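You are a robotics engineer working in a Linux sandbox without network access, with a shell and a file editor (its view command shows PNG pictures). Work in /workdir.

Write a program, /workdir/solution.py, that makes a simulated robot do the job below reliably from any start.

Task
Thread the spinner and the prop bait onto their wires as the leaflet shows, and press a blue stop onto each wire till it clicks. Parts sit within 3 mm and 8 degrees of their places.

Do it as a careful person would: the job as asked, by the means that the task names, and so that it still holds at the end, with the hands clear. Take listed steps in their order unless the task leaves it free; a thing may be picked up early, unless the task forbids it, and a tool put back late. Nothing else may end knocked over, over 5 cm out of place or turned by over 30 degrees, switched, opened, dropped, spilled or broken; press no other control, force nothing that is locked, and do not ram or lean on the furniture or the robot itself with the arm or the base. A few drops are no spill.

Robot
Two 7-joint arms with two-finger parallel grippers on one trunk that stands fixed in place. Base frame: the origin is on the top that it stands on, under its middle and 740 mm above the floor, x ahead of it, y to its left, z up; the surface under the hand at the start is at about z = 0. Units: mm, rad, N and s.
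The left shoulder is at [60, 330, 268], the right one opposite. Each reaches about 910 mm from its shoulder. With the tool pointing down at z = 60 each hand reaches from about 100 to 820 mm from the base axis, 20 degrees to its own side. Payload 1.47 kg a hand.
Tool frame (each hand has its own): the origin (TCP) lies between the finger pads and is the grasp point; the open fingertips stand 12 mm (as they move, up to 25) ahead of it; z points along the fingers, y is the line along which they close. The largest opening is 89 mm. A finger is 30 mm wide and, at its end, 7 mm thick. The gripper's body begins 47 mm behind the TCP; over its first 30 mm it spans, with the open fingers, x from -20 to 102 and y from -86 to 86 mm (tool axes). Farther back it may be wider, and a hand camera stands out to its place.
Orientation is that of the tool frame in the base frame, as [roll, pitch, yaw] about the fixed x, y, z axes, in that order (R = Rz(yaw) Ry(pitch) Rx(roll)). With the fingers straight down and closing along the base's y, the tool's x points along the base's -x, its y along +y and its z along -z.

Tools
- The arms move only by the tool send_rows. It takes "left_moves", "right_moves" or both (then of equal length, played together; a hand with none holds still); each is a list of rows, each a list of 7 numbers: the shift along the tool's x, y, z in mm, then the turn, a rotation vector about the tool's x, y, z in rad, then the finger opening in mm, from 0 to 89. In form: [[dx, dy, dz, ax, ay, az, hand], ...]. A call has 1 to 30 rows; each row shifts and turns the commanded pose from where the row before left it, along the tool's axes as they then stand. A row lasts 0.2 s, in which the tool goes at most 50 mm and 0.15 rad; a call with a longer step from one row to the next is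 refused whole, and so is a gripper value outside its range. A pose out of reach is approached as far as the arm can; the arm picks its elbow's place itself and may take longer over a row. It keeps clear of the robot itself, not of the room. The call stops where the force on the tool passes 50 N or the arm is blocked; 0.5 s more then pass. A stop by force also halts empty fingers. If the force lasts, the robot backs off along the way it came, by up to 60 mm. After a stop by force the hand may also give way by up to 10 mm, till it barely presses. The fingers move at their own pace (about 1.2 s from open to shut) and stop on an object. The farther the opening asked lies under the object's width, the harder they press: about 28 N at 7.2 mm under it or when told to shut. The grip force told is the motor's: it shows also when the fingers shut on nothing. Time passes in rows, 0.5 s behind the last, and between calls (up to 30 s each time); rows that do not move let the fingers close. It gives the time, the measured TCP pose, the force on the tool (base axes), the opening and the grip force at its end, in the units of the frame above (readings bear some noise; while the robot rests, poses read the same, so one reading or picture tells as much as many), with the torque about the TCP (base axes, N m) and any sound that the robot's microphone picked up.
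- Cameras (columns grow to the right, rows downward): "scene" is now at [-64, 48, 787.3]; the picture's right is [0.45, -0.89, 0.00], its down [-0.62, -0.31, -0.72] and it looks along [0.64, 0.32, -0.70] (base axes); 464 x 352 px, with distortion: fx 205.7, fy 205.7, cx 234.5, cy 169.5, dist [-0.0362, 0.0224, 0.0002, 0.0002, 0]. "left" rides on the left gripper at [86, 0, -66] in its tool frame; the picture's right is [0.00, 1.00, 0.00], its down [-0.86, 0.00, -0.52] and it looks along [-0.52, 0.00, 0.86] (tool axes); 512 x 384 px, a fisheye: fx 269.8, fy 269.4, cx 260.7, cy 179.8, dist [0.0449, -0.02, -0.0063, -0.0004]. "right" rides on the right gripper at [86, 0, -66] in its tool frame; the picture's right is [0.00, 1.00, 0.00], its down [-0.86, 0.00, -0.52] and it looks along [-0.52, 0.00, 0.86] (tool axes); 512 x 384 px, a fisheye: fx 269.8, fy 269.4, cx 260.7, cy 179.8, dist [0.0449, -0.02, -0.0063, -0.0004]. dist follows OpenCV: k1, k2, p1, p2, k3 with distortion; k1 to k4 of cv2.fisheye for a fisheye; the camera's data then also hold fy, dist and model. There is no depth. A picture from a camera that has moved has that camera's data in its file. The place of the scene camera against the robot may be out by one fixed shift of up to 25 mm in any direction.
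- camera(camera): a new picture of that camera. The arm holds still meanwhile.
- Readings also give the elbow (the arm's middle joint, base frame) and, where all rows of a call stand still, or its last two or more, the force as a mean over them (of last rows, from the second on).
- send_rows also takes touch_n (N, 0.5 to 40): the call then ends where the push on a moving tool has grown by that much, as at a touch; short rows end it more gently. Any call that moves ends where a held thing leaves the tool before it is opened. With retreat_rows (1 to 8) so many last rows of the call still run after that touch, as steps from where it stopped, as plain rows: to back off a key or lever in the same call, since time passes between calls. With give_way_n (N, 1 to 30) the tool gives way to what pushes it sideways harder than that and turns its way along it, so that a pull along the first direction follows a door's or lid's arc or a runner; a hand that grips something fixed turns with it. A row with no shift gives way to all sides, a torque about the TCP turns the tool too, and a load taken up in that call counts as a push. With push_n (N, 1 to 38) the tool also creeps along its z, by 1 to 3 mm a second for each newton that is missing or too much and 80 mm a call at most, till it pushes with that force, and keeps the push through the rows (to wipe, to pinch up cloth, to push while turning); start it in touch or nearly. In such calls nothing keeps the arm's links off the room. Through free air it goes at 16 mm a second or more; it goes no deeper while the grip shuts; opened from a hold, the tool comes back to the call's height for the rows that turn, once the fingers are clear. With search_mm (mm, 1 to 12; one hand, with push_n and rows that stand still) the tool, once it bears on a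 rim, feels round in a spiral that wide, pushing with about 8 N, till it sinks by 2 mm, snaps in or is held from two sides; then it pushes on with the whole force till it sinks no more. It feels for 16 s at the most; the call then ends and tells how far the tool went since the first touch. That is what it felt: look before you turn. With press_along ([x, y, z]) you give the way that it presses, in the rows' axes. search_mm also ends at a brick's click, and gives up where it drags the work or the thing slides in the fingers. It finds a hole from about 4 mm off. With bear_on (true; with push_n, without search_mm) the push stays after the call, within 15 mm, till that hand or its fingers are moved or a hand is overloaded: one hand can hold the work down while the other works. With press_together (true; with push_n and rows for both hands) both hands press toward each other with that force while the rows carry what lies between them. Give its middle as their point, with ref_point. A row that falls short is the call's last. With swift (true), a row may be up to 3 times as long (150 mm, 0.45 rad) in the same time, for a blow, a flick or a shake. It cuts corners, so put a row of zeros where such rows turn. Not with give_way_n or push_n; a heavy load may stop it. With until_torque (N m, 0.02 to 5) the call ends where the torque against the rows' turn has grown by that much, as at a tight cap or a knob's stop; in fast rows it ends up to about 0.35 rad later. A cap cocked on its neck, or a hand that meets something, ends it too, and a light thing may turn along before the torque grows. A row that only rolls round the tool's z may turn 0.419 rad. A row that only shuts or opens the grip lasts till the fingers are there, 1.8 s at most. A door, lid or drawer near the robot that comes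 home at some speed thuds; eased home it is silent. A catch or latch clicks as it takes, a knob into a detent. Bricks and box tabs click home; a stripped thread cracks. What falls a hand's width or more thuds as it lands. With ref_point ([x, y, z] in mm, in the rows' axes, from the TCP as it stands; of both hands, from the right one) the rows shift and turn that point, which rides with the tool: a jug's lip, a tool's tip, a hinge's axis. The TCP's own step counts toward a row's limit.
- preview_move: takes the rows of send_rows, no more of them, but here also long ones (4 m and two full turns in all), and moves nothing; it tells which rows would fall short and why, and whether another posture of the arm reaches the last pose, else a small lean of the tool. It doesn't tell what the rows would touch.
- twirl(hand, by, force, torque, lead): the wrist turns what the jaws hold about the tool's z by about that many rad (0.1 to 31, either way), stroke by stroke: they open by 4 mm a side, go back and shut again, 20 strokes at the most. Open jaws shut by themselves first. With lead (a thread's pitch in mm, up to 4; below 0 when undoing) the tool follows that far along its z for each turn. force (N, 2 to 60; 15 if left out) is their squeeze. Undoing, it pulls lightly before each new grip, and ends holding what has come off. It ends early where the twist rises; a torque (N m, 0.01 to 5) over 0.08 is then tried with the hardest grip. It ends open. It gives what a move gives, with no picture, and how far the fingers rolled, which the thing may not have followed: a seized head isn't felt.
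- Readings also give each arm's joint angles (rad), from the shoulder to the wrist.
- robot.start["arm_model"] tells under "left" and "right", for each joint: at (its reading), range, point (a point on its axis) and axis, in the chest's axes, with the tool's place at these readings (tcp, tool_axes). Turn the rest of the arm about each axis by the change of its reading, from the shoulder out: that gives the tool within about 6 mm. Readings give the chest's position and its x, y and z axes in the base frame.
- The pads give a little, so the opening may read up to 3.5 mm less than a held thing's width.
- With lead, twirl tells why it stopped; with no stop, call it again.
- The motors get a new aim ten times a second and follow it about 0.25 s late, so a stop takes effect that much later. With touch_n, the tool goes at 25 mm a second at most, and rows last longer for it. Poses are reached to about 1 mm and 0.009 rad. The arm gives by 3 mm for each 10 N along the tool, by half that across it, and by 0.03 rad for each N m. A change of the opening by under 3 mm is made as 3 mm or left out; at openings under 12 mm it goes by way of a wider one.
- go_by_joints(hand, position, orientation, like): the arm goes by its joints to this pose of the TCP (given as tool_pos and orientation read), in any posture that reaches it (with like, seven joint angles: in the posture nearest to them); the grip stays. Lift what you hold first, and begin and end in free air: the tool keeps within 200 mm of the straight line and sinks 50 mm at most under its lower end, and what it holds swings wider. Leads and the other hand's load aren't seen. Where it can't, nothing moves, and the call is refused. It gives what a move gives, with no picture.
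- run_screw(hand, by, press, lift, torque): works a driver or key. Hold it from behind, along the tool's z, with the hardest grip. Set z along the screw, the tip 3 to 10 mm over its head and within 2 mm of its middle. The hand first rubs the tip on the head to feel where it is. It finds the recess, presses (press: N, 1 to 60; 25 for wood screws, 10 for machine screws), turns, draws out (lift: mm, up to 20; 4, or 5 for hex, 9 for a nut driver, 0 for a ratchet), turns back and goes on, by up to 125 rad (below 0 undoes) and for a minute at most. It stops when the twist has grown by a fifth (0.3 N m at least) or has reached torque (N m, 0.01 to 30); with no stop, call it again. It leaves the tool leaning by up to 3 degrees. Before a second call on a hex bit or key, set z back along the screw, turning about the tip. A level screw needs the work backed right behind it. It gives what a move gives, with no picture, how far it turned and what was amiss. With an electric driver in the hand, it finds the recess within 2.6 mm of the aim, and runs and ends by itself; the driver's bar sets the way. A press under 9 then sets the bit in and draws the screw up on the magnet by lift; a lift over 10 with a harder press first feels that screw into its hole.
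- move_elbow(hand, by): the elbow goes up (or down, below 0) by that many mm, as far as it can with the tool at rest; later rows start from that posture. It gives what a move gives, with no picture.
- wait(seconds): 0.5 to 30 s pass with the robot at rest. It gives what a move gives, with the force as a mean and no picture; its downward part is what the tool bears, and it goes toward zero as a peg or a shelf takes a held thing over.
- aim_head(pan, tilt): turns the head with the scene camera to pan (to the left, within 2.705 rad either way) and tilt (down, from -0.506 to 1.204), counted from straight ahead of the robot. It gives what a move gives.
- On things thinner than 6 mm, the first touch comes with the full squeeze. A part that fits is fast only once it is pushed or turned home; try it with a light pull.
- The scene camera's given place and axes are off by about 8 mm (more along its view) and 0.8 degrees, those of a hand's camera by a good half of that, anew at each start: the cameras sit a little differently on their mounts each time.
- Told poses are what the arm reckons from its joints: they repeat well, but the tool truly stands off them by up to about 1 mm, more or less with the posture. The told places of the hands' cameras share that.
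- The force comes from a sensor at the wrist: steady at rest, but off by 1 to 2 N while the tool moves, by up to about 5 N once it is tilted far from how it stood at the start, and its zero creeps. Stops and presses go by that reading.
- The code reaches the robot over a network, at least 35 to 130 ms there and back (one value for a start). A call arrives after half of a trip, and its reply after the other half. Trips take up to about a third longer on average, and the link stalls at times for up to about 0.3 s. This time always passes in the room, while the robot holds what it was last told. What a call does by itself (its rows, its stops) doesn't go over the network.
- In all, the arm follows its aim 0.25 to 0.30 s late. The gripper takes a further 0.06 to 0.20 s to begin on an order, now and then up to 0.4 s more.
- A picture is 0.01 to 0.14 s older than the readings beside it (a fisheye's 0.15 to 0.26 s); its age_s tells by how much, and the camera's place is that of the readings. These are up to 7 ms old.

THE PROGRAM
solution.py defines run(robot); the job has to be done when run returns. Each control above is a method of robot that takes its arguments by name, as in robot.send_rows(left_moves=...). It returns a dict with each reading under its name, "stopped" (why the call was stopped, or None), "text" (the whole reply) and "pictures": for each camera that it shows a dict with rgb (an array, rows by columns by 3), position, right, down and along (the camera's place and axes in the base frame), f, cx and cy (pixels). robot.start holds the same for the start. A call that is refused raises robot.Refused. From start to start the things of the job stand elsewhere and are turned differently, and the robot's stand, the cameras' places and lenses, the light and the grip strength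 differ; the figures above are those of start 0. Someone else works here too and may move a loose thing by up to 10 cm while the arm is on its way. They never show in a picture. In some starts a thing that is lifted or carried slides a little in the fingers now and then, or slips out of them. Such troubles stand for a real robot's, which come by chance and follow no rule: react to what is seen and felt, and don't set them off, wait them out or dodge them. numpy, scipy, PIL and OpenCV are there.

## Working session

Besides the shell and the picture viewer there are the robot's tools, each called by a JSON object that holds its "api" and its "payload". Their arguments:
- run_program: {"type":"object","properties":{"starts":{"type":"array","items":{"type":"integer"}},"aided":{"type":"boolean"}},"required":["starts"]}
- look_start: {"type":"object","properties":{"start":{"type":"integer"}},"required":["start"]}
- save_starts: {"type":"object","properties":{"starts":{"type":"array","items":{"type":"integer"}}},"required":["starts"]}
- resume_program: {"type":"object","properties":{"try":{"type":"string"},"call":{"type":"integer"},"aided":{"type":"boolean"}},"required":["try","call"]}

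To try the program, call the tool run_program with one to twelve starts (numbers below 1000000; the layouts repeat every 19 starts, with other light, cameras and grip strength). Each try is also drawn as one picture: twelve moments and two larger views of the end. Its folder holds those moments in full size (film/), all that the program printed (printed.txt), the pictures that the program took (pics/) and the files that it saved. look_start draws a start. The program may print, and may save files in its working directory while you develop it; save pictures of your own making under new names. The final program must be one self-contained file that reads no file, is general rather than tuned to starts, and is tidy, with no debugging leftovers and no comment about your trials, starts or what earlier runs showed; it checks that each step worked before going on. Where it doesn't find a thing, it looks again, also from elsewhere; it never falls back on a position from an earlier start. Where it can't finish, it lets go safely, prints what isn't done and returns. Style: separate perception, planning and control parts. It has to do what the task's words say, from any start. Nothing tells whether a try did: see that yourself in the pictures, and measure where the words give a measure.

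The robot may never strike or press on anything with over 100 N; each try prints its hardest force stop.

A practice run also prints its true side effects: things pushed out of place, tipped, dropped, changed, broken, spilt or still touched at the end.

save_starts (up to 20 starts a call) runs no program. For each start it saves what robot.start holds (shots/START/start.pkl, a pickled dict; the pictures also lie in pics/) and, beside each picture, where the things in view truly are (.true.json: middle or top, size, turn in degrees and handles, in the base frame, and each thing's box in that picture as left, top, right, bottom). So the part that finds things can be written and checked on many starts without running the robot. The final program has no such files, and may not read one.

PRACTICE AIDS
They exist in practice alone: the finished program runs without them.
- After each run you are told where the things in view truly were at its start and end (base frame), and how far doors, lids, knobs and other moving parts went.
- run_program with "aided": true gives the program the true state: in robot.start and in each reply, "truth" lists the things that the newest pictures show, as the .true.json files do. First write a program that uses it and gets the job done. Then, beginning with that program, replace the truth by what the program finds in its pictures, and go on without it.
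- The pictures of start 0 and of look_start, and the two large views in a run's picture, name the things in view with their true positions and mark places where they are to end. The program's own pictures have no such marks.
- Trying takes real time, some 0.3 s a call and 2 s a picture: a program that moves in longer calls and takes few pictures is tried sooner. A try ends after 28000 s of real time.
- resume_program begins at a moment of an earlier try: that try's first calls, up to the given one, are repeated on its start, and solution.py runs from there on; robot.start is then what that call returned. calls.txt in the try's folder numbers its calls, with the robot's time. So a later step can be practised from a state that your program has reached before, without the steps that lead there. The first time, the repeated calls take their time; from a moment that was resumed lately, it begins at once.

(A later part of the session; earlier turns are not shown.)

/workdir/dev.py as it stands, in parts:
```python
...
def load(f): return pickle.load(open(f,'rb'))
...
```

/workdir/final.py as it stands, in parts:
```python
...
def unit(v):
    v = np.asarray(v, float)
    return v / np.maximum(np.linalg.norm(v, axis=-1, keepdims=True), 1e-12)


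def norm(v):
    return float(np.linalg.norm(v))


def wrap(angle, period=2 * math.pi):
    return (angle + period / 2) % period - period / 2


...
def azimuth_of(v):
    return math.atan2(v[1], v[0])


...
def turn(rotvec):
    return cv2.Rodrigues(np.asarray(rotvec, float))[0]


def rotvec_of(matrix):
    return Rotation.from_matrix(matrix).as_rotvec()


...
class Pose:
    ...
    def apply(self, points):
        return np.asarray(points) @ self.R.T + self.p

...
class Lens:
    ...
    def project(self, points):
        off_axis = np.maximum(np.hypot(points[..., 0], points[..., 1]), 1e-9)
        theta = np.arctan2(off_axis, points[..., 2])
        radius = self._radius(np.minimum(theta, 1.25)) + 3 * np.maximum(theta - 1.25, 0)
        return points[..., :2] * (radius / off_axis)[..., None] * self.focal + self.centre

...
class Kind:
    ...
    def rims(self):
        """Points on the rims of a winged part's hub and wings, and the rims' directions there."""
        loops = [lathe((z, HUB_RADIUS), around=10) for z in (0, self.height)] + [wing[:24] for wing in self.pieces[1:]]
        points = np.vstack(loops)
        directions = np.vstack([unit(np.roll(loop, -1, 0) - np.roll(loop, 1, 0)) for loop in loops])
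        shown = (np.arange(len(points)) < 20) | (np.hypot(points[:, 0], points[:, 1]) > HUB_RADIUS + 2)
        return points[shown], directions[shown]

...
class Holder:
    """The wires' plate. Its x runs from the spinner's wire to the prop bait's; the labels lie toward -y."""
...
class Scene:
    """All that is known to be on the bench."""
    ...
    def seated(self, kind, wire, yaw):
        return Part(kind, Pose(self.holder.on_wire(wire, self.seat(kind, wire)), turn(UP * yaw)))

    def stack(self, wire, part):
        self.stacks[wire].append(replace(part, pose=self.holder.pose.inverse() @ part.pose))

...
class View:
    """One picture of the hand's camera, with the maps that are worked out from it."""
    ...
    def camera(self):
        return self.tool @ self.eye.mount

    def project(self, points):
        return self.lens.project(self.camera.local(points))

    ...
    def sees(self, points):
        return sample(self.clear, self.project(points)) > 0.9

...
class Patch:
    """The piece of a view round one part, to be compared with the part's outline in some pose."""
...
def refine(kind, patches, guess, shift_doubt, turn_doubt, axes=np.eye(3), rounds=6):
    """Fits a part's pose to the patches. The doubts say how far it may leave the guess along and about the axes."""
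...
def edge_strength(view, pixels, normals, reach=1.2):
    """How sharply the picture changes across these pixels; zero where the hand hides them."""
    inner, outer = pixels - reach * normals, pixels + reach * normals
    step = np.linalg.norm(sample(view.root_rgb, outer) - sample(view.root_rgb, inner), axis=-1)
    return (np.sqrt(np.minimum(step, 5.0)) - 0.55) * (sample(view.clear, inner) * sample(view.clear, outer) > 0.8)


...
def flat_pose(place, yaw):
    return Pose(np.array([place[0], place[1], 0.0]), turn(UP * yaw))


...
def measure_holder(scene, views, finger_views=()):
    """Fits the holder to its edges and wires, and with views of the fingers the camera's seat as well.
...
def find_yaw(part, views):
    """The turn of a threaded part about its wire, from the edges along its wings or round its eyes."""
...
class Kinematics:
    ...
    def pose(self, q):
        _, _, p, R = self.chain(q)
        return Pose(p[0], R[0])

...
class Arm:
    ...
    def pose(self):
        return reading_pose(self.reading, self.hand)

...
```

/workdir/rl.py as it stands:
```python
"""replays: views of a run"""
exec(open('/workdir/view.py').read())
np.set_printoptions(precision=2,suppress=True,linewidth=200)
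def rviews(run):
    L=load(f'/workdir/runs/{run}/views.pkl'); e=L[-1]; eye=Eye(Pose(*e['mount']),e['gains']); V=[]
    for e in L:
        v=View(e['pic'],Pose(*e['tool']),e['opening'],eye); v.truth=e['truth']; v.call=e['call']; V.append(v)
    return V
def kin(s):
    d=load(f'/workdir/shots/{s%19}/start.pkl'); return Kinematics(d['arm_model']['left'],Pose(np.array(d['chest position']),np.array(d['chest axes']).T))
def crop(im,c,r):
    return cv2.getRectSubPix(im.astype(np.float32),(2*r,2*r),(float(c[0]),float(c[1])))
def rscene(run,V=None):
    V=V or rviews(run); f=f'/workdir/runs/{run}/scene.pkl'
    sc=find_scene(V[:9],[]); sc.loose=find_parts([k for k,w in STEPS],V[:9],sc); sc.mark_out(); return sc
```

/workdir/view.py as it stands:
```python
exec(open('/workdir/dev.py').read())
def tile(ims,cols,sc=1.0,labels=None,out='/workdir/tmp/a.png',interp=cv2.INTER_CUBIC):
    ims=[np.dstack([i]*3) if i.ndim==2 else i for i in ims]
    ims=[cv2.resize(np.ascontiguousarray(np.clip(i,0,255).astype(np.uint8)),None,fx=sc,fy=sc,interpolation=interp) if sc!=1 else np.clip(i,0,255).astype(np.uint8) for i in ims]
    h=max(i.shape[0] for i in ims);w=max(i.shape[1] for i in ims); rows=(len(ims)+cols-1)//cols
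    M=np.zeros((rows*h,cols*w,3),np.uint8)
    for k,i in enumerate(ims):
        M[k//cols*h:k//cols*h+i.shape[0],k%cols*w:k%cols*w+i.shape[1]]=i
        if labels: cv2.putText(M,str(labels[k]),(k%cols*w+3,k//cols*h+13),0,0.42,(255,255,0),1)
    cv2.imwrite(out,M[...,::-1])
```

```bash
cd /workdir; cat tmp/mc.py; cat tmp/ed.py; tail -3 tmp/mc_a.txt
```

```text
exec(open('/workdir/rl.py').read()); np.set_printoptions(precision=1)
deg=lambda a:round(math.degrees(a))
def rscene9(run):
    V=rviews(run); sc=find_scene(V[:9],[]); sc.loose=find_parts([k for k,w in STEPS],V[:9],sc); sc.mark_out(); return sc
def scene_at(base,k):
    sc=replace(base,loose=list(base.loose),stacks={w:[] for w in WIRES})
    for kind,wire in STEPS[:k]:
        c=[p for p in sc.loose if p.kind is kind]
        if c: sc.loose.remove(c[0])
        sc.stack(wire,sc.seated(kind,wire,sc.holder.yaw))
    c=[p for p in sc.loose if p.kind is STEPS[k][0]]
    if c: sc.loose.remove(c[0])
    return sc
def rest(kind,way,yaw,xy,sc):
    R=turn(UP*yaw)@resting_axes(kind)[way][0]; p=Part(kind,Pose(np.array([*xy,0.0])-R@kind.middle*[1,1,0],R))
    return Part(kind,p.pose.shifted((sc.ground(p.middle)-p.skin[:,2].min())*UP))
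def solve_part(K,sc,q,part,wire,depth=0):
    """chain of grasps; returns text, ok"""
    SB=Setbacks(); out=[]
    for i in range(3):
        sc2=replace(sc,loose=sc.loose+[part]); P=Planner(K,sc2,q,SB,part); g=P.grasp(part,wire)
        if g:
            r=P.route(g.posture,math.inf); P=Planner(K,sc,g.posture,SB); th,c=P.threading(g,wire); r2=P.route(th.stroke.posture,70)
            out.append(f'grasp lean {deg(lean_of(g.tool))} Lt {deg(angle_between(g.held.R[:,2],-UP))}'+(' NOROUTE1' if r is None else '')+(' NOROUTE2' if r2 is None else '')); return ' | '.join(out),r is not None and r2 is not None
        g=P.shifting(part)
        if not g: return ' | '.join(out+['NO SHIFT']),False
        r=P.route(g.posture,math.inf); P=Planner(K,sc,g.posture,SB); st=P.setting_down(g)
        if not st: return ' | '.join(out+['NO SETDOWN']),False
        r2=P.route(st.posture,70); q=st.posture
        out.append(f'shift lean {deg(lean_of(g.tool))}'+(' NOROUTE1' if r is None else '')+(' NOROUTE2' if r2 is None else ''))
        part=Part(part.kind,st.poses[1]@g.held)
        if abs(part.axis[2])<0.75 and not part.kind.winged:
            a=unit(part.axis*[1,1,0]); R=turn_onto(part.axis,a)@part.pose.R; p=Part(part.kind,Pose(part.middle-R@part.kind.middle,R)); part=Part(p.kind,p.pose.shifted((sc.ground(p.middle)-p.skin[:,2].min())*UP))
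    return ' | '.join(out+['LOOP']),False
if __name__=='__main__':
    seed=int(sys.argv[1]); rng=np.random.default_rng(seed); T=time.time(); S={}
    for run in sys.argv[3:]:
        s=int(run.split('start')[1]); K=kin(s); q=np.array(load(f'shots/{s%19}/start.pkl')['left_joint angles']); q=K.solve(raised(K.pose(q)).p,K.pose(q).R,q)[0][0]; S[run]=(rscene9(run),K,q)
    while time.time()-T<float(sys.argv[2]):
        run=rng.choice(list(S)); base,K,q=S[run]; k=rng.integers(13); kind,wire=STEPS[k]; sc=scene_at(base,k)
        ways=list(resting_axes(kind)); way=rng.choice(ways,p=None) if kind.winged else rng.choice(ways,p=[.15,.85] if len(ways)==2 else [.1,.8,.1])
        if kind.winged and way=='lying' and kind is PROPELLER and rng.random()<.5: way='standing'
        c=[p for p in base.loose if p.kind is kind]; o=c[0].middle[:2] if c and rng.random()<.35 else sc.holder.pose.p[:2]
        xy=o+rng.normal(0,55,2); yaw=rng.uniform(0,6.28); part=rest(kind,way,yaw,xy,sc)
        if cKDTree(sc.obstacles()).query(part.skin+[0,0,1.5])[0].min()<1.2: continue
        g=sc.ground(part.skin)
        if (g!=g[0]).mean()>0.2: continue
        t0=time.time(); txt,ok=solve_part(K,sc,q,part,wire); ob=sc.obstacles(); ob=ob[ob[:,2]>part.skin[:,2].min()+2]
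        print('ok  ' if ok else 'FAIL',run,k,kind.name,way,np.round(xy,1).tolist(),round(yaw,2),'r',round(norm((part.middle-K.shoulder)[:2])),'H',sc.holder.pose.local(part.middle)[:2].round(),'L',sc.leaflet and sc.leaflet.pose.local(part.middle)[:2].round(),'near',round(cKDTree(ob).query(part.skin)[0].min(),1),'g',g[0],txt,round(time.time()-t0),flush=True)
class Ed:
    def __init__(s,p): s.p='/workdir/src/'+p if '/' not in p else p; s.s=open(s.p).read()
    def rep(s,a,b):
        assert s.s.count(a)==1,(a,s.s.count(a)); s.s=s.s.replace(a,b); return s
    def between(s,a,b,new):
        assert s.s.count(a)==1,(a,s.s.count(a)); i=s.s.index(a); j=s.s.index(b,i); s.s=s.s[:i]+new+s.s[j:]; return s
    def __enter__(s): return s
    def __exit__(s,t,*a):
        if t is None: open(s.p,'w').write(s.s)
ok   030_start36 12 stop lying [732.9, 371.0] 0.42 r 674 H [ 97. -74.] L [-122.  -66.] near 23.8 g 0.0 shift lean 0 | grasp lean 10 Lt 100 8
ok   030_start36 9 white bead lying [644.0, 264.7] 2.21 r 588 H [-40. -90.] L [ 16. -54.] near 20.1 g 0.0 grasp lean -20 Lt 70 2
ok   030_start36 6 red bead lying [623.8, 335.6] 1.95 r 564 H [ -6. -24.] L [ -20. -118.] near 27.1 g 14.0 shift lean 36 | grasp lean 0 Lt 90 24
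```

```bash
cd /workdir; cat > tmp/t74.py <<'EOF'
import pickle,re,sys,math,numpy as np
for run in sys.argv[1:]:
    V=pickle.load(open(f'runs/{run}/views.pkl','rb')); L=open(f'runs/{run}/dbg.txt').read().split('\n'); step=-1; last={}; view=0
    for l in L:
        if '=====' in l: step+=1
        m=re.match(r'\[\d+\] view (\d+)',l)
        if m: view=int(m[1])
        m=re.match(r'\[\d+\] askew (\S+)',l)
        if m: last[step]=(float(m[1]),view,last.get(step,(0,0,0))[2]+1)
    out=[]
    def true(view,name,z,per):
        for v in V[view::-1][:4]:
            T=v['truth'] or []; h=[t for t in T if t['name']=='wire holder']
            t=[t for t in T if h and t['name']==name and abs(t['centre'][2]-z)<5 and np.linalg.norm(np.subtract(t['centre'],h[0]['centre'])[:2])<70]
            if t: return round((t[0]['yaw']-h[0]['yaw']+per/2)%per-per/2)
    for s,(name,z,per) in {0:('lure propeller',46,180),7:('spinner blade',120,360),8:('lure head',140,180),10:('lure propeller',159,180)}.items():
        if s in last: out.append(f"{name[-5:]} n{last[s][2]} saw {last[s][0]:5.1f} true {true(last[s][1],name,z,per)} end {true(len(V)-1,name,z,per)}")
    print(run,' | '.join(out))
EOF
python tmp/t74.py $(cd runs; ls -d 031_* 039_*)
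```

```text
031_start22 eller n1 saw  -0.4 true 0 end 0 | blade n2 saw   0.6 true 0 end 0 |  head n1 saw   2.9 true 1 end 1 | eller n1 saw  -0.7 true 0 end 0
031_start24 eller n1 saw  46.5 true 46 end 46
031_start25 eller n1 saw  18.7 true 18 end 18 | blade n2 saw  -4.3 true -1 end -1 |  head n1 saw   0.5 true 2 end 2 | eller n1 saw   0.4 true 0 end 0
031_start28 eller n1 saw  44.7 true 45 end 45 | blade n4 saw   0.0 true 0 end 0 |  head n1 saw  -4.5 true -5 end -5 | eller n1 saw  -0.1 true 0 end 0
031_start31 eller n1 saw  -1.4 true -2 end -2 | blade n2 saw   3.4 true 0 end 0 |  head n2 saw   1.1 true -1 end -1 | eller n1 saw   0.1 true 0 end 0
031_start33 eller n1 saw   0.4 true 0 end 1 | blade n1 saw   1.0 true 0 end 0 |  head n3 saw   1.8 true -2 end -2 | eller n1 saw  -0.7 true 1 end 1
031_start34 eller n1 saw   0.0 true 0 end 0 | blade n1 saw  -0.2 true 1 end 0 |  head n4 saw  -2.2 true 1 end 1 | eller n1 saw   1.0 true 1 end 1
031_start35 eller n1 saw   0.0 true 0 end 0 | blade n1 saw   2.3 true 2 end 2 |  head n1 saw  -1.0 true 0 end 0 | eller n1 saw   0.1 true 0 end 0
031_start36 eller n1 saw  -0.2 true -1 end 0 | blade n2 saw  -2.6 true 0 end 1 |  head n1 saw   0.2 true 2 end 3 | eller n1 saw   1.7 true 1 end 1
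031_start38 eller n1 saw   1.7 true 2 end 2 | blade n1 saw   0.5 true 0 end 0 |  head n2 saw  -0.5 true 0 end 0 | eller n1 saw   0.5 true 1 end 1
031_start40 eller n1 saw  -1.0 true -1 end -1
031_start5 eller n1 saw  44.6 true 44 end 44 | blade n1 saw  -0.7 true 1 end 1 |  head n2 saw  -1.6 true 0 end 0 | eller n1 saw   0.7 true 1 end 1
039_start39 eller n1 saw   0.2 true 0 end 0 | blade n1 saw   1.5 true 2 end 2 |  head n1 saw   0.2 true -1 end 1 | eller n1 saw   0.3 true 1 end 3
039_start41 eller n1 saw  -0.6 true -1 end -3 | blade n2 saw  -0.5 true 0 end 0 |  head n3 saw  -1.7 true 13 end 13
039_start42 eller n1 saw   0.4 true 0 end 0 | blade n1 saw   0.4 true 1 end 1
039_start43 eller n2 saw   1.7 true 3 end 3 | blade n1 saw  -1.7 true -1 end -1 |  head n1 saw  -1.7 true -1 end -1 | eller n1 saw   0.6 true 1 end 1
039_start44 eller n2 saw  -2.8 true -4 end -3 | blade n2 saw   1.0 true 5 end 6 |  head n1 saw  -1.3 true -1 end -6 | eller n2 saw  -0.3 true 0 end 0
039_start45 eller n1 saw   1.3 true 0 end 0 | blade n1 saw  -1.0 true 1 end 1 |  head n2 saw   0.0 true -3 end -3 | eller n1 saw   0.0 true 0 end 0
039_start46 eller n1 saw   1.1 true -1 end -1 | blade n1 saw  -0.1 true -1 end -3 |  head n2 saw  -1.4 true -2 end -2 | eller n1 saw   0.9 true 0 end 0
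039_start47 eller n2 saw   4.5 true 5 end 5 | blade n2 saw   1.2 true 3 end 2 |  head n2 saw  -2.2 true 0 end 0 | eller n1 saw   0.0 true 1 end 1
039_start48 eller n1 saw  -2.6 true -3 end -3 | blade n2 saw   0.9 true -1 end 0 |  head n3 saw   3.3 true -2 end -2 | eller n1 saw  -0.3 true 1 end 1
039_start49 eller n1 saw   2.2 true 2 end 2 | blade n1 saw   2.4 true 1 end 0 |  head n1 saw  -2.4 true -1 end -1 | eller n1 saw   1.0 true 0 end 0
039_start50 eller n1 saw  -1.7 true -2 end -2 | blade n2 saw   2.0 true 5 end 5 |  head n1 saw  -3.7 true -6 end -6 | eller n1 saw   0.7 true 1 end 1
039_start51 eller n1 saw   1.1 true 2 end 2 | blade n1 saw  -2.2 true -2 end -3 |  head n2 saw   2.3 true 1 end 1 | eller n1 saw   0.1 true 1 end 1
```

```bash
cd /workdir; awk '/\[522\] =====/,/\[610\] =====/' runs/039_start41/dbg.txt | grep -E "view|askew|twist|turning|holds|turned|thread plan" | tr '\n' ';' | cut -c1-1500; cat > tmp/t75.py <<'EOF'
"""collects views of threaded winged parts / heads with the truth"""
exec(open('/workdir/rl.py').read())
import re
D=[]
for run in sorted(os.path.basename(p) for p in glob.glob('runs/03[019]_*')):
    if not os.path.exists(f'runs/{run}/views.pkl'): continue
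    E=load(f'runs/{run}/views.pkl'); L=open(f'runs/{run}/dbg.txt').read().split('\n'); step=-1; views=[]; holder=None
    V=rviews(run); sc=None
    for l in L:
        if '=====' in l: step+=1
        m=re.match(r'\[\d+\] view (\d+)',l)
        if m: views.append(int(m[1]))
        if 'askew' in l and step in (7,8):
            vs=[V[i] for i in views[-2:]]; T=vs[-1].truth; name,z={7:('spinner blade',120),8:('lure head',140)}[step]
            h=[t for t in T if t['name']=='wire holder']; t=[t for t in T if t['name']==name and abs(t['centre'][2]-z)<5]
            if not h or not t: continue
            sc=Scene(Holder(flat_pose(h[0]['centre'],math.radians(h[0]['yaw']))),[],None,None,np.zeros((0,3)))
            for k,w in STEPS[:step]: sc.stack(w,sc.seated(k,w,sc.holder.yaw))
            sc.holder=measure_holder(sc,vs)[0]
            D.append(dict(run=run,step=step,views=[E[i] for i in views[-2:]],mount=E[-1]['mount'],gains=E[-1]['gains'],holder=(sc.holder.pose.p,sc.holder.pose.R),true=t[0]['yaw'],hy=h[0]['yaw'],saw=float(l.split()[-1])))
pickle.dump(D,open('tmp/yaws.pkl','wb')); print(len(D))
EOF
python tmp/t75.py
```

```text
[528] view 96;[530] view 97;[539] view 98;[539] thread plan 48 0 128.0 [ 0.2 -0.7  0.   2.7 -0.9  0.9  1.6];[549] view 99;[551] view 100;[563] view 101;[565] view 102;[565] askew -11.0;[565] twist True 11;[571] view 103;[573] view 104;[573] turning 160 171 0;[582]   holds 25.2 [-0.1  0.   0.8];[583]   turned (0.9849047591437639, 0.0026260003510325557) [ 0.  -0.7  0.5];[588] view 105;[590] view 106;[590] askew -6.2;[590] twist True 11;[593] view 107;[595] view 108;[595] turning 165 176 0;[602]   holds 24.8 [-0.1 -0.4  0.8];[603]   turned (1.0285678587567948, 0.001730205843776321) [-0.3 -0.4  0.3];[608] view 109;[610] view 110;[610] askew -1.7;
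104
```

```bash
cd /workdir; cat > tmp/t76.py <<'EOF'
exec(open('/workdir/rl.py').read())
D=load('tmp/yaws.pkl')
def setup(d):
    eye=Eye(Pose(*d['mount']),d['gains']); V=[View(e['pic'],Pose(*e['tool']),e['opening'],eye) for e in d['views']]
    sc=Scene(Holder(Pose(*d['holder'])),[],None,None,np.zeros((0,3)))
    for k,w in STEPS[:d['step']]: sc.stack(w,sc.seated(k,w,sc.holder.yaw))
    return V,sc
if __name__=='__main__':
    ims=[];L=[]
    for i,d in enumerate(D):
        if d['step']!=8: continue
        e=wrap(d['saw']-(d['true']-d['hy']),180); print(i,d['run'],d['saw'],round(e,1))
        if abs(e)>3.2:
            V,sc=setup(d); p=sc.seated(HEAD,PROP_BAIT,math.radians(d['true']))
            for v in V:
                c=v.project(p.middle); im=cv2.resize(crop(v.raw,c,32),None,fx=4,fy=4,interpolation=cv2.INTER_CUBIC)
                for m in HEAD.marks:
                    for q in (v.project(p.pose.apply(m[10:]))-c+32)*4: cv2.circle(im,(int(q[0]),int(q[1])),1,(255,0,0),-1)
                ims.append(im); L.append((i,round(e,1)))
    tile(ims[:24],6,1,L)
EOF
python tmp/t76.py | awk '{printf "%s ",$4}'
```

```text
-0.4 5.4 -2.1 0.4 26.9 -0.4 1.7 -1.1 -0.1 1.2 3.3 1.9 0.4 0.1 -2.5 6.4 3.7 -2.7 1.9 -1.5 0.5 1.0 2.1 -1.1 2.5 3.8 -2.9 7.4 -0.2 -3.2 -1.0 -1.8 -0.1 -0.5 -0.1 -1.6 1.2 0.0 -7.2 -14.7 -0.7 -0.3 2.8 3.0 2.1 0.6 -0.7 -2.2 -2.2 1.5 5.3 -1.4 2.3 -1.6 1.3 
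```

View /workdir/tmp/a.png

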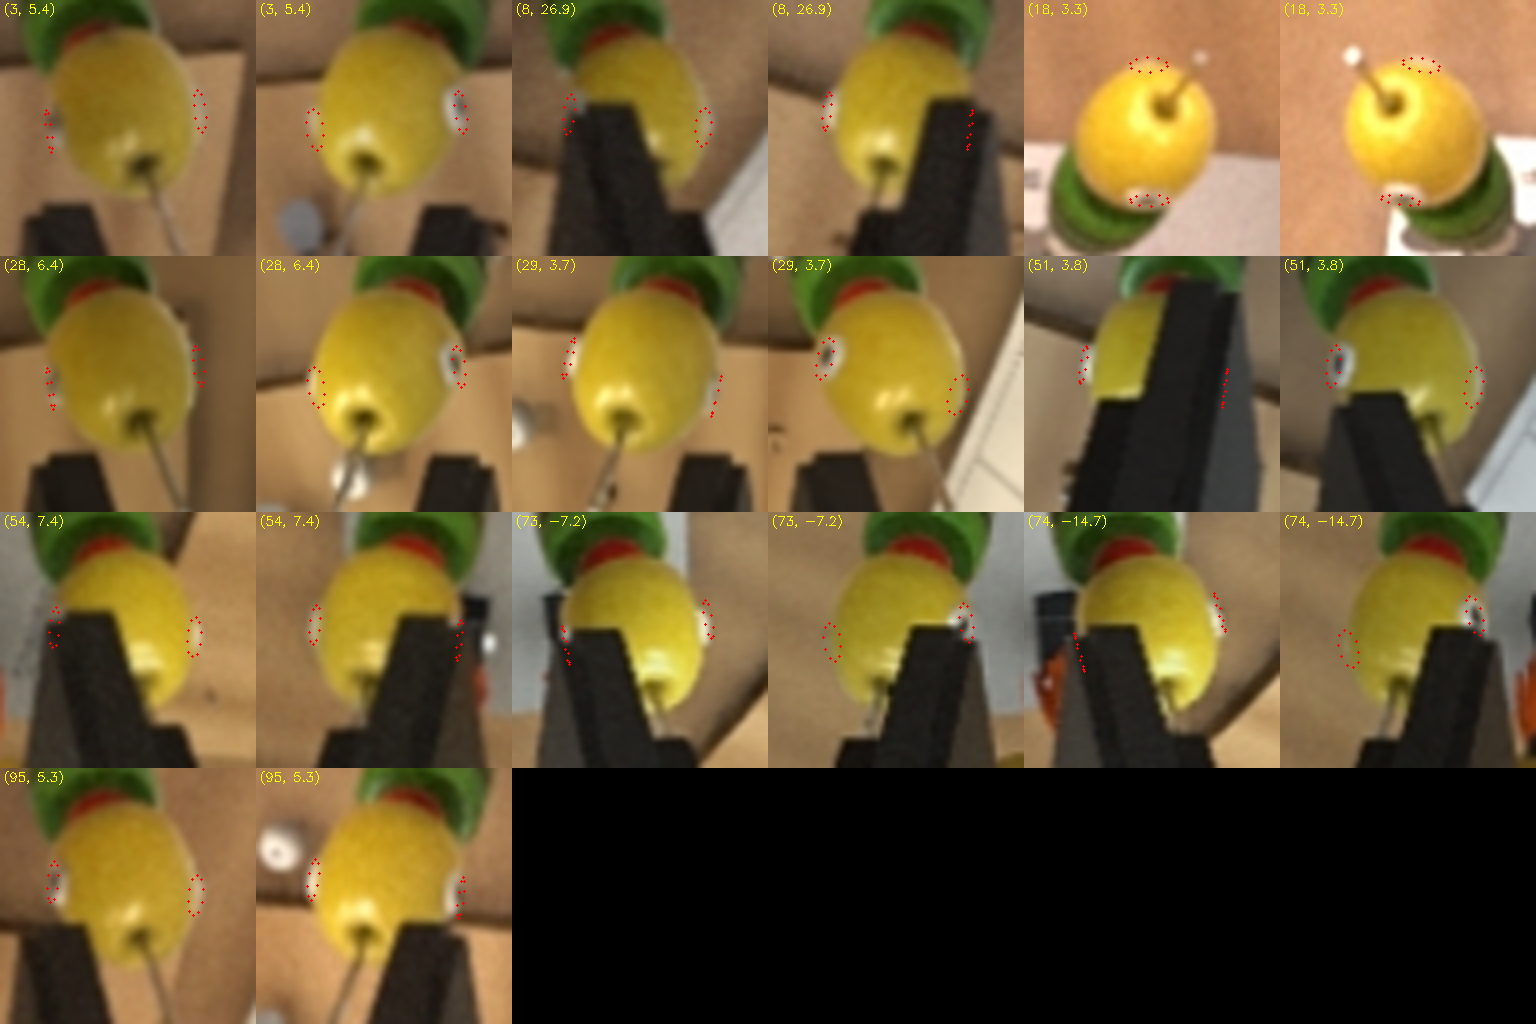

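```bash
cd /workdir; cat > tmp/t77.py <<'EOF'
exec(open('/workdir/tmp/t76.py').read().split("if __name__")[0])
R=[]
for i,d in enumerate(D):
    if d['step']!=8: continue
    V,sc=setup(d); p=sc.seated(HEAD,PROP_BAIT,math.radians(d['true']))
    face=[]
    for v in V:
        for m in HEAD.marks:
            c=p.pose.apply(m.mean(0)); n=unit((c-p.middle)*[1,1,0]); f=n@unit(v.camera.p-c)
            if v.sees(c): face.append(f)
    y0=find_yaw(p,V); P=[Patch(v,HEAD,p.middle) for v in V]
    fit=refine(HEAD,P,Pose(p.pose.p,turn(UP*y0)),(1.5,1.5,1.5),(0,0,0.3))
    e=lambda y:round(wrap(math.degrees(y)-d['true'],180),1)
    R.append((round(max(face or [-1]),2),e(y0),e(fit.yaw),i))
for r in sorted(R): print(r,end=' ')
EOF
python tmp/t77.py | sed 's/np.float64//g'
```

```text
((-0.25), 5.4, 6.9, 54) ((-0.2), -5.6, -3.4, 8) ((-0.18), -4.7, -5.0, 73) ((-0.11), -2.2, -1.7, 55) ((-0.09), -14.4, -13.7, 74) ((0.09), -3.1, -1.4, 56) ((0.19), -1.6, 0.3, 12) ((0.21), -0.2, -1.4, 64) ((0.23), 1.7, 0.5, 103) ((0.26), 5.4, 2.0, 95) ((0.27), -1.9, 0.2, 93) ((0.27), 3.4, 0.5, 3) ((0.28), -1.8, 1.4, 97) ((0.28), 2.0, 1.4, 85) ((0.28), 2.8, 2.7, 18) ((0.28), 6.0, 2.1, 28) ((0.29), -2.6, 0.3, 53) ((0.29), 1.4, 1.7, 16) ((0.29), 2.7, 1.5, 83) ((0.3), -0.0, 0.2, 2) ((0.3), 0.5, 0.9, 86) ((0.3), 2.2, 3.8, 82) ((0.31), 0.3, -0.0, 66) ((0.32), -0.2, 0.4, 61) ((0.32), 0.0, 2.5, 80) ((0.32), 0.3, 1.6, 22) ((0.32), 0.4, 1.2, 72) ((0.32), 1.8, -0.3, 47) ((0.32), 4.0, 7.9, 51) ((0.33), -2.0, 0.1, 63) ((0.33), -1.7, 1.5, 38) ((0.33), -0.5, -0.2, 25) ((0.33), 1.7, 1.4, 69) ((0.33), 2.2, 4.3, 35) ((0.34), -3.0, -1.7, 27) ((0.34), -2.3, -3.4, 32) ((0.34), -1.2, 0.0, 102) ((0.34), -1.2, 1.7, 58) ((0.34), -0.3, 0.5, 89) ((0.34), -0.2, 1.2, 14) ((0.34), 2.9, -1.4, 50) ((0.35), -1.6, 1.5, 5) ((0.35), 0.7, 0.5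, 43) ((0.35), 2.1, 1.6, 20) ((0.36), 2.3, 1.9, 100) ((0.36), 3.3, 3.0, 29) ((0.37), -0.7, 0.6, 49) ((0.38), -1.3, 3.2, 67) ((0.38), 0.2, 2.2, 7) ((0.38), 1.7, -0.8, 94) ((0.39), 1.6, -0.7, 10) ((0.4), -0.3, 1.1, 77) ((0.43), -2.0, 0.4, 90) ((0.45), 0.8, 0.0, 46) ((0.55), -0.6, 1.5, 9) 
```

```bash
cd /workdir; cat > tmp/t78.py <<'EOF'
exec(open('/workdir/tmp/t76.py').read().split("if __name__")[0])
R=[]; ims=[]; L=[]
for i,d in enumerate(D):
    if d['step']!=7: continue
    V,sc=setup(d); p=sc.seated(BLADE,SPINNER,math.radians(d['true']))
    y0=find_yaw(p,V); P=[Patch(v,BLADE,p.middle) for v in V]
    g=Pose(p.pose.p,turn(UP*y0)); fit=refine(BLADE,P,g,(1,1,1),(0.08,0.15,0.3),g.R)
    e=lambda y:round(float(wrap(math.degrees(y)-d['true'],360)),1)
    tip=fit.pose.apply(BLADE.pieces[1][:24].mean(0))-fit.pose.apply([0,0,6])
    R.append((e(y0),e(fit.yaw),e(azimuth_of(tip)),round(math.degrees(rotvec_of(g.R.T@fit.pose.R)[1])),i))
    if abs(e(y0))>2.5:
        for v in V:
            c=v.project(p.middle); im=cv2.resize(crop(v.raw,c,42),None,fx=3,fy=3,interpolation=cv2.INTER_CUBIC)
            for q in (v.project(p.pose.apply(BLADE.rims[0]))-c+42)*3: cv2.circle(im,(int(q[0]),int(q[1])),1,(255,0,0),-1)
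            ims.append(im); L.append((i,e(y0)))
print(R); print(np.array(R)[:,:3].std(0),np.abs(np.array(R)[:,:3]).max(0)); tile(ims[:18],6,1,L)
EOF
python tmp/t78.py
```

```text
[(-0.9, 0.0, -0.9, 7, 0), (-0.3, 0.5, -0.8, 7, 1), (1.8, 1.3, 0.8, 6, 4), (0.2, -1.8, -1.0, 3, 6), (-1.6, -2.1, -3.2, 5, 11), (-0.4, -0.3, -0.3, 6, 13), (0.0, -0.3, -0.2, 7, 15), (-0.7, -0.6, -0.7, 8, 17), (0.1, 0.7, 1.6, 6, 19), (1.1, -1.8, -2.8, 6, 21), (-0.0, -0.5, -0.5, 6, 23), (-2.0, -2.2, -1.8, 6, 24), (-0.4, -2.2, -2.4, 6, 26), (-1.8, -1.1, -2.3, 4, 30), (4.5, 4.3, 4.1, 5, 31), (-1.3, -1.1, 0.6, 8, 33), (0.9, -1.4, -0.1, 7, 34), (-1.9, -0.8, -1.9, 6, 36), (-3.4, -4.5, -3.4, 6, 37), (-0.2, -0.7, -1.3, 6, 39), (6.9, 3.1, 3.5, 6, 40), (-0.2, 0.7, 2.0, 9, 41), (0.2, 0.1, 1.2, 8, 42), (-1.0, -2.0, -1.4, 9, 44), (3.0, -0.9, -1.5, 7, 45), (0.8, -1.4, -0.9, 7, 48), (0.4, -0.8, -1.8, 6, 52), (0.2, -1.5, -1.8, 6, 57), (-0.2, -0.2, 0.0, 6, 59), (-2.7, -3.1, -2.6, 6, 60), (0.9, -1.6, -1.4, 6, 62), (-1.3, 0.1, -0.9, 6, 65), (-0.2, 0.6, 1.5, 5, 68), (-1.3, -0.9, 0.3, 7, 70), (-0.3, -1.8, -1.1, 7, 71), (-0.8, -1.4, -0.6, 7, 75), (-0.4, 0.2, 0.1, 7, 76), (1.0, -2.4, -2.4, 4, 78), (-3.8, 1.2, 0.5, 4, 79), (-2.6, -2.0, -2.8, 4, 81), (0.6, -0.6, -0.3, 3, 84), (-0.0, -2.4, -2.9, 4, 87), (-1.6, 0.7, -0.8, 6, 88), (0.9, -1.7, -2.1, 6, 91), (2.0, 2.3, 3.6, 4, 92), (0.8, -1.3, -1.6, 6, 96), (-2.2, -1.5, -2.3, 8, 98), (-3.1, -1.6, -2.2, 6, 99), (-0.0, -0.8, -0.6, 6, 101)]
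[1.85 1.52 1.71] [6.9 4.5 4.1]
```

View /workdir/tmp/a.png

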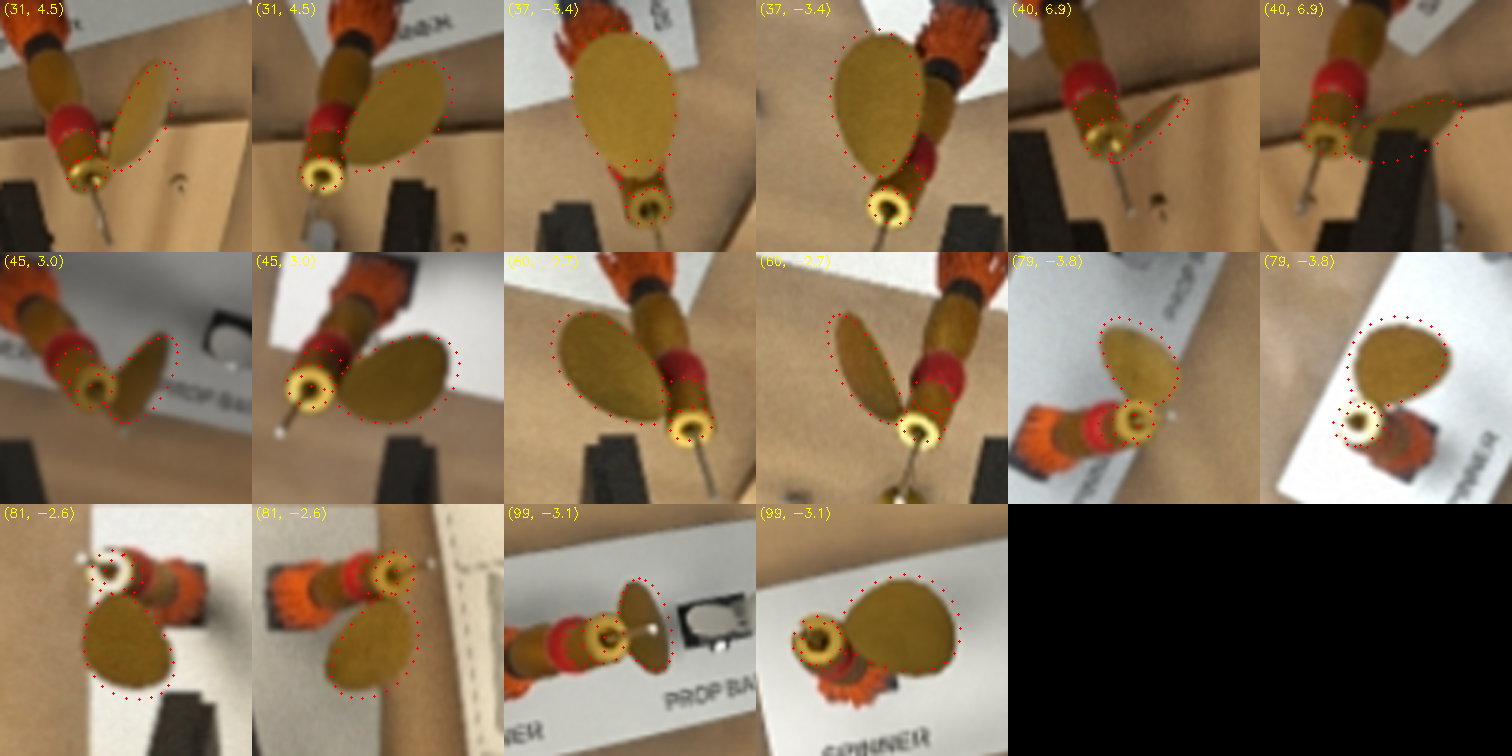

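```bash
cd /workdir; cat > tmp/t79.py <<'EOF'
exec(open('/workdir/tmp/t76.py').read().split("if __name__")[0])
def fy(part,views,droop,near,free=False):
    kind=part.kind; rims=[w[:24] for w in kind.pieces[1:]]
    def edginess(yaw,droop=droop):
        R=turn(UP*yaw)@turn([0,droop,0]); pose=Pose(part.pose.p+6*UP-6*R[:,2],R); total=0
        for view,rim in itertools.product(views,rims):
            points=pose.apply(rim); along=unit(view.project(np.roll(points,-1,0))-view.project(np.roll(points,1,0)))
            total+=edge_strength(view,view.project(points),along[:,::-1]*[1,-1])[np.hypot(rim[:,0],rim[:,1])>10].sum()
        return total
    return max(near+np.arange(-0.3,0.3,0.015),key=edginess)
R=[]
for i,d in enumerate(D):
    if d['step']!=7: continue
    V,sc=setup(d); p=sc.seated(BLADE,SPINNER,math.radians(d['true']))
    e=lambda y:round(float(wrap(math.degrees(y)-d['true'],360)),1)
    R.append([e(fy(p,V,dr,p.yaw+0.004)) for dr in (0,0.04,0.07,0.1,0.13)])
R=np.array(R); print(R.mean(0),R.std(0),np.abs(R).max(0))
EOF
python tmp/t79.py
```

```text
[-0.17 -0.24 -0.28 -0.17 -0.23] [1.94 1.5  1.29 1.42 1.69] [8.  4.1 4.1 3.7 4.1]
```

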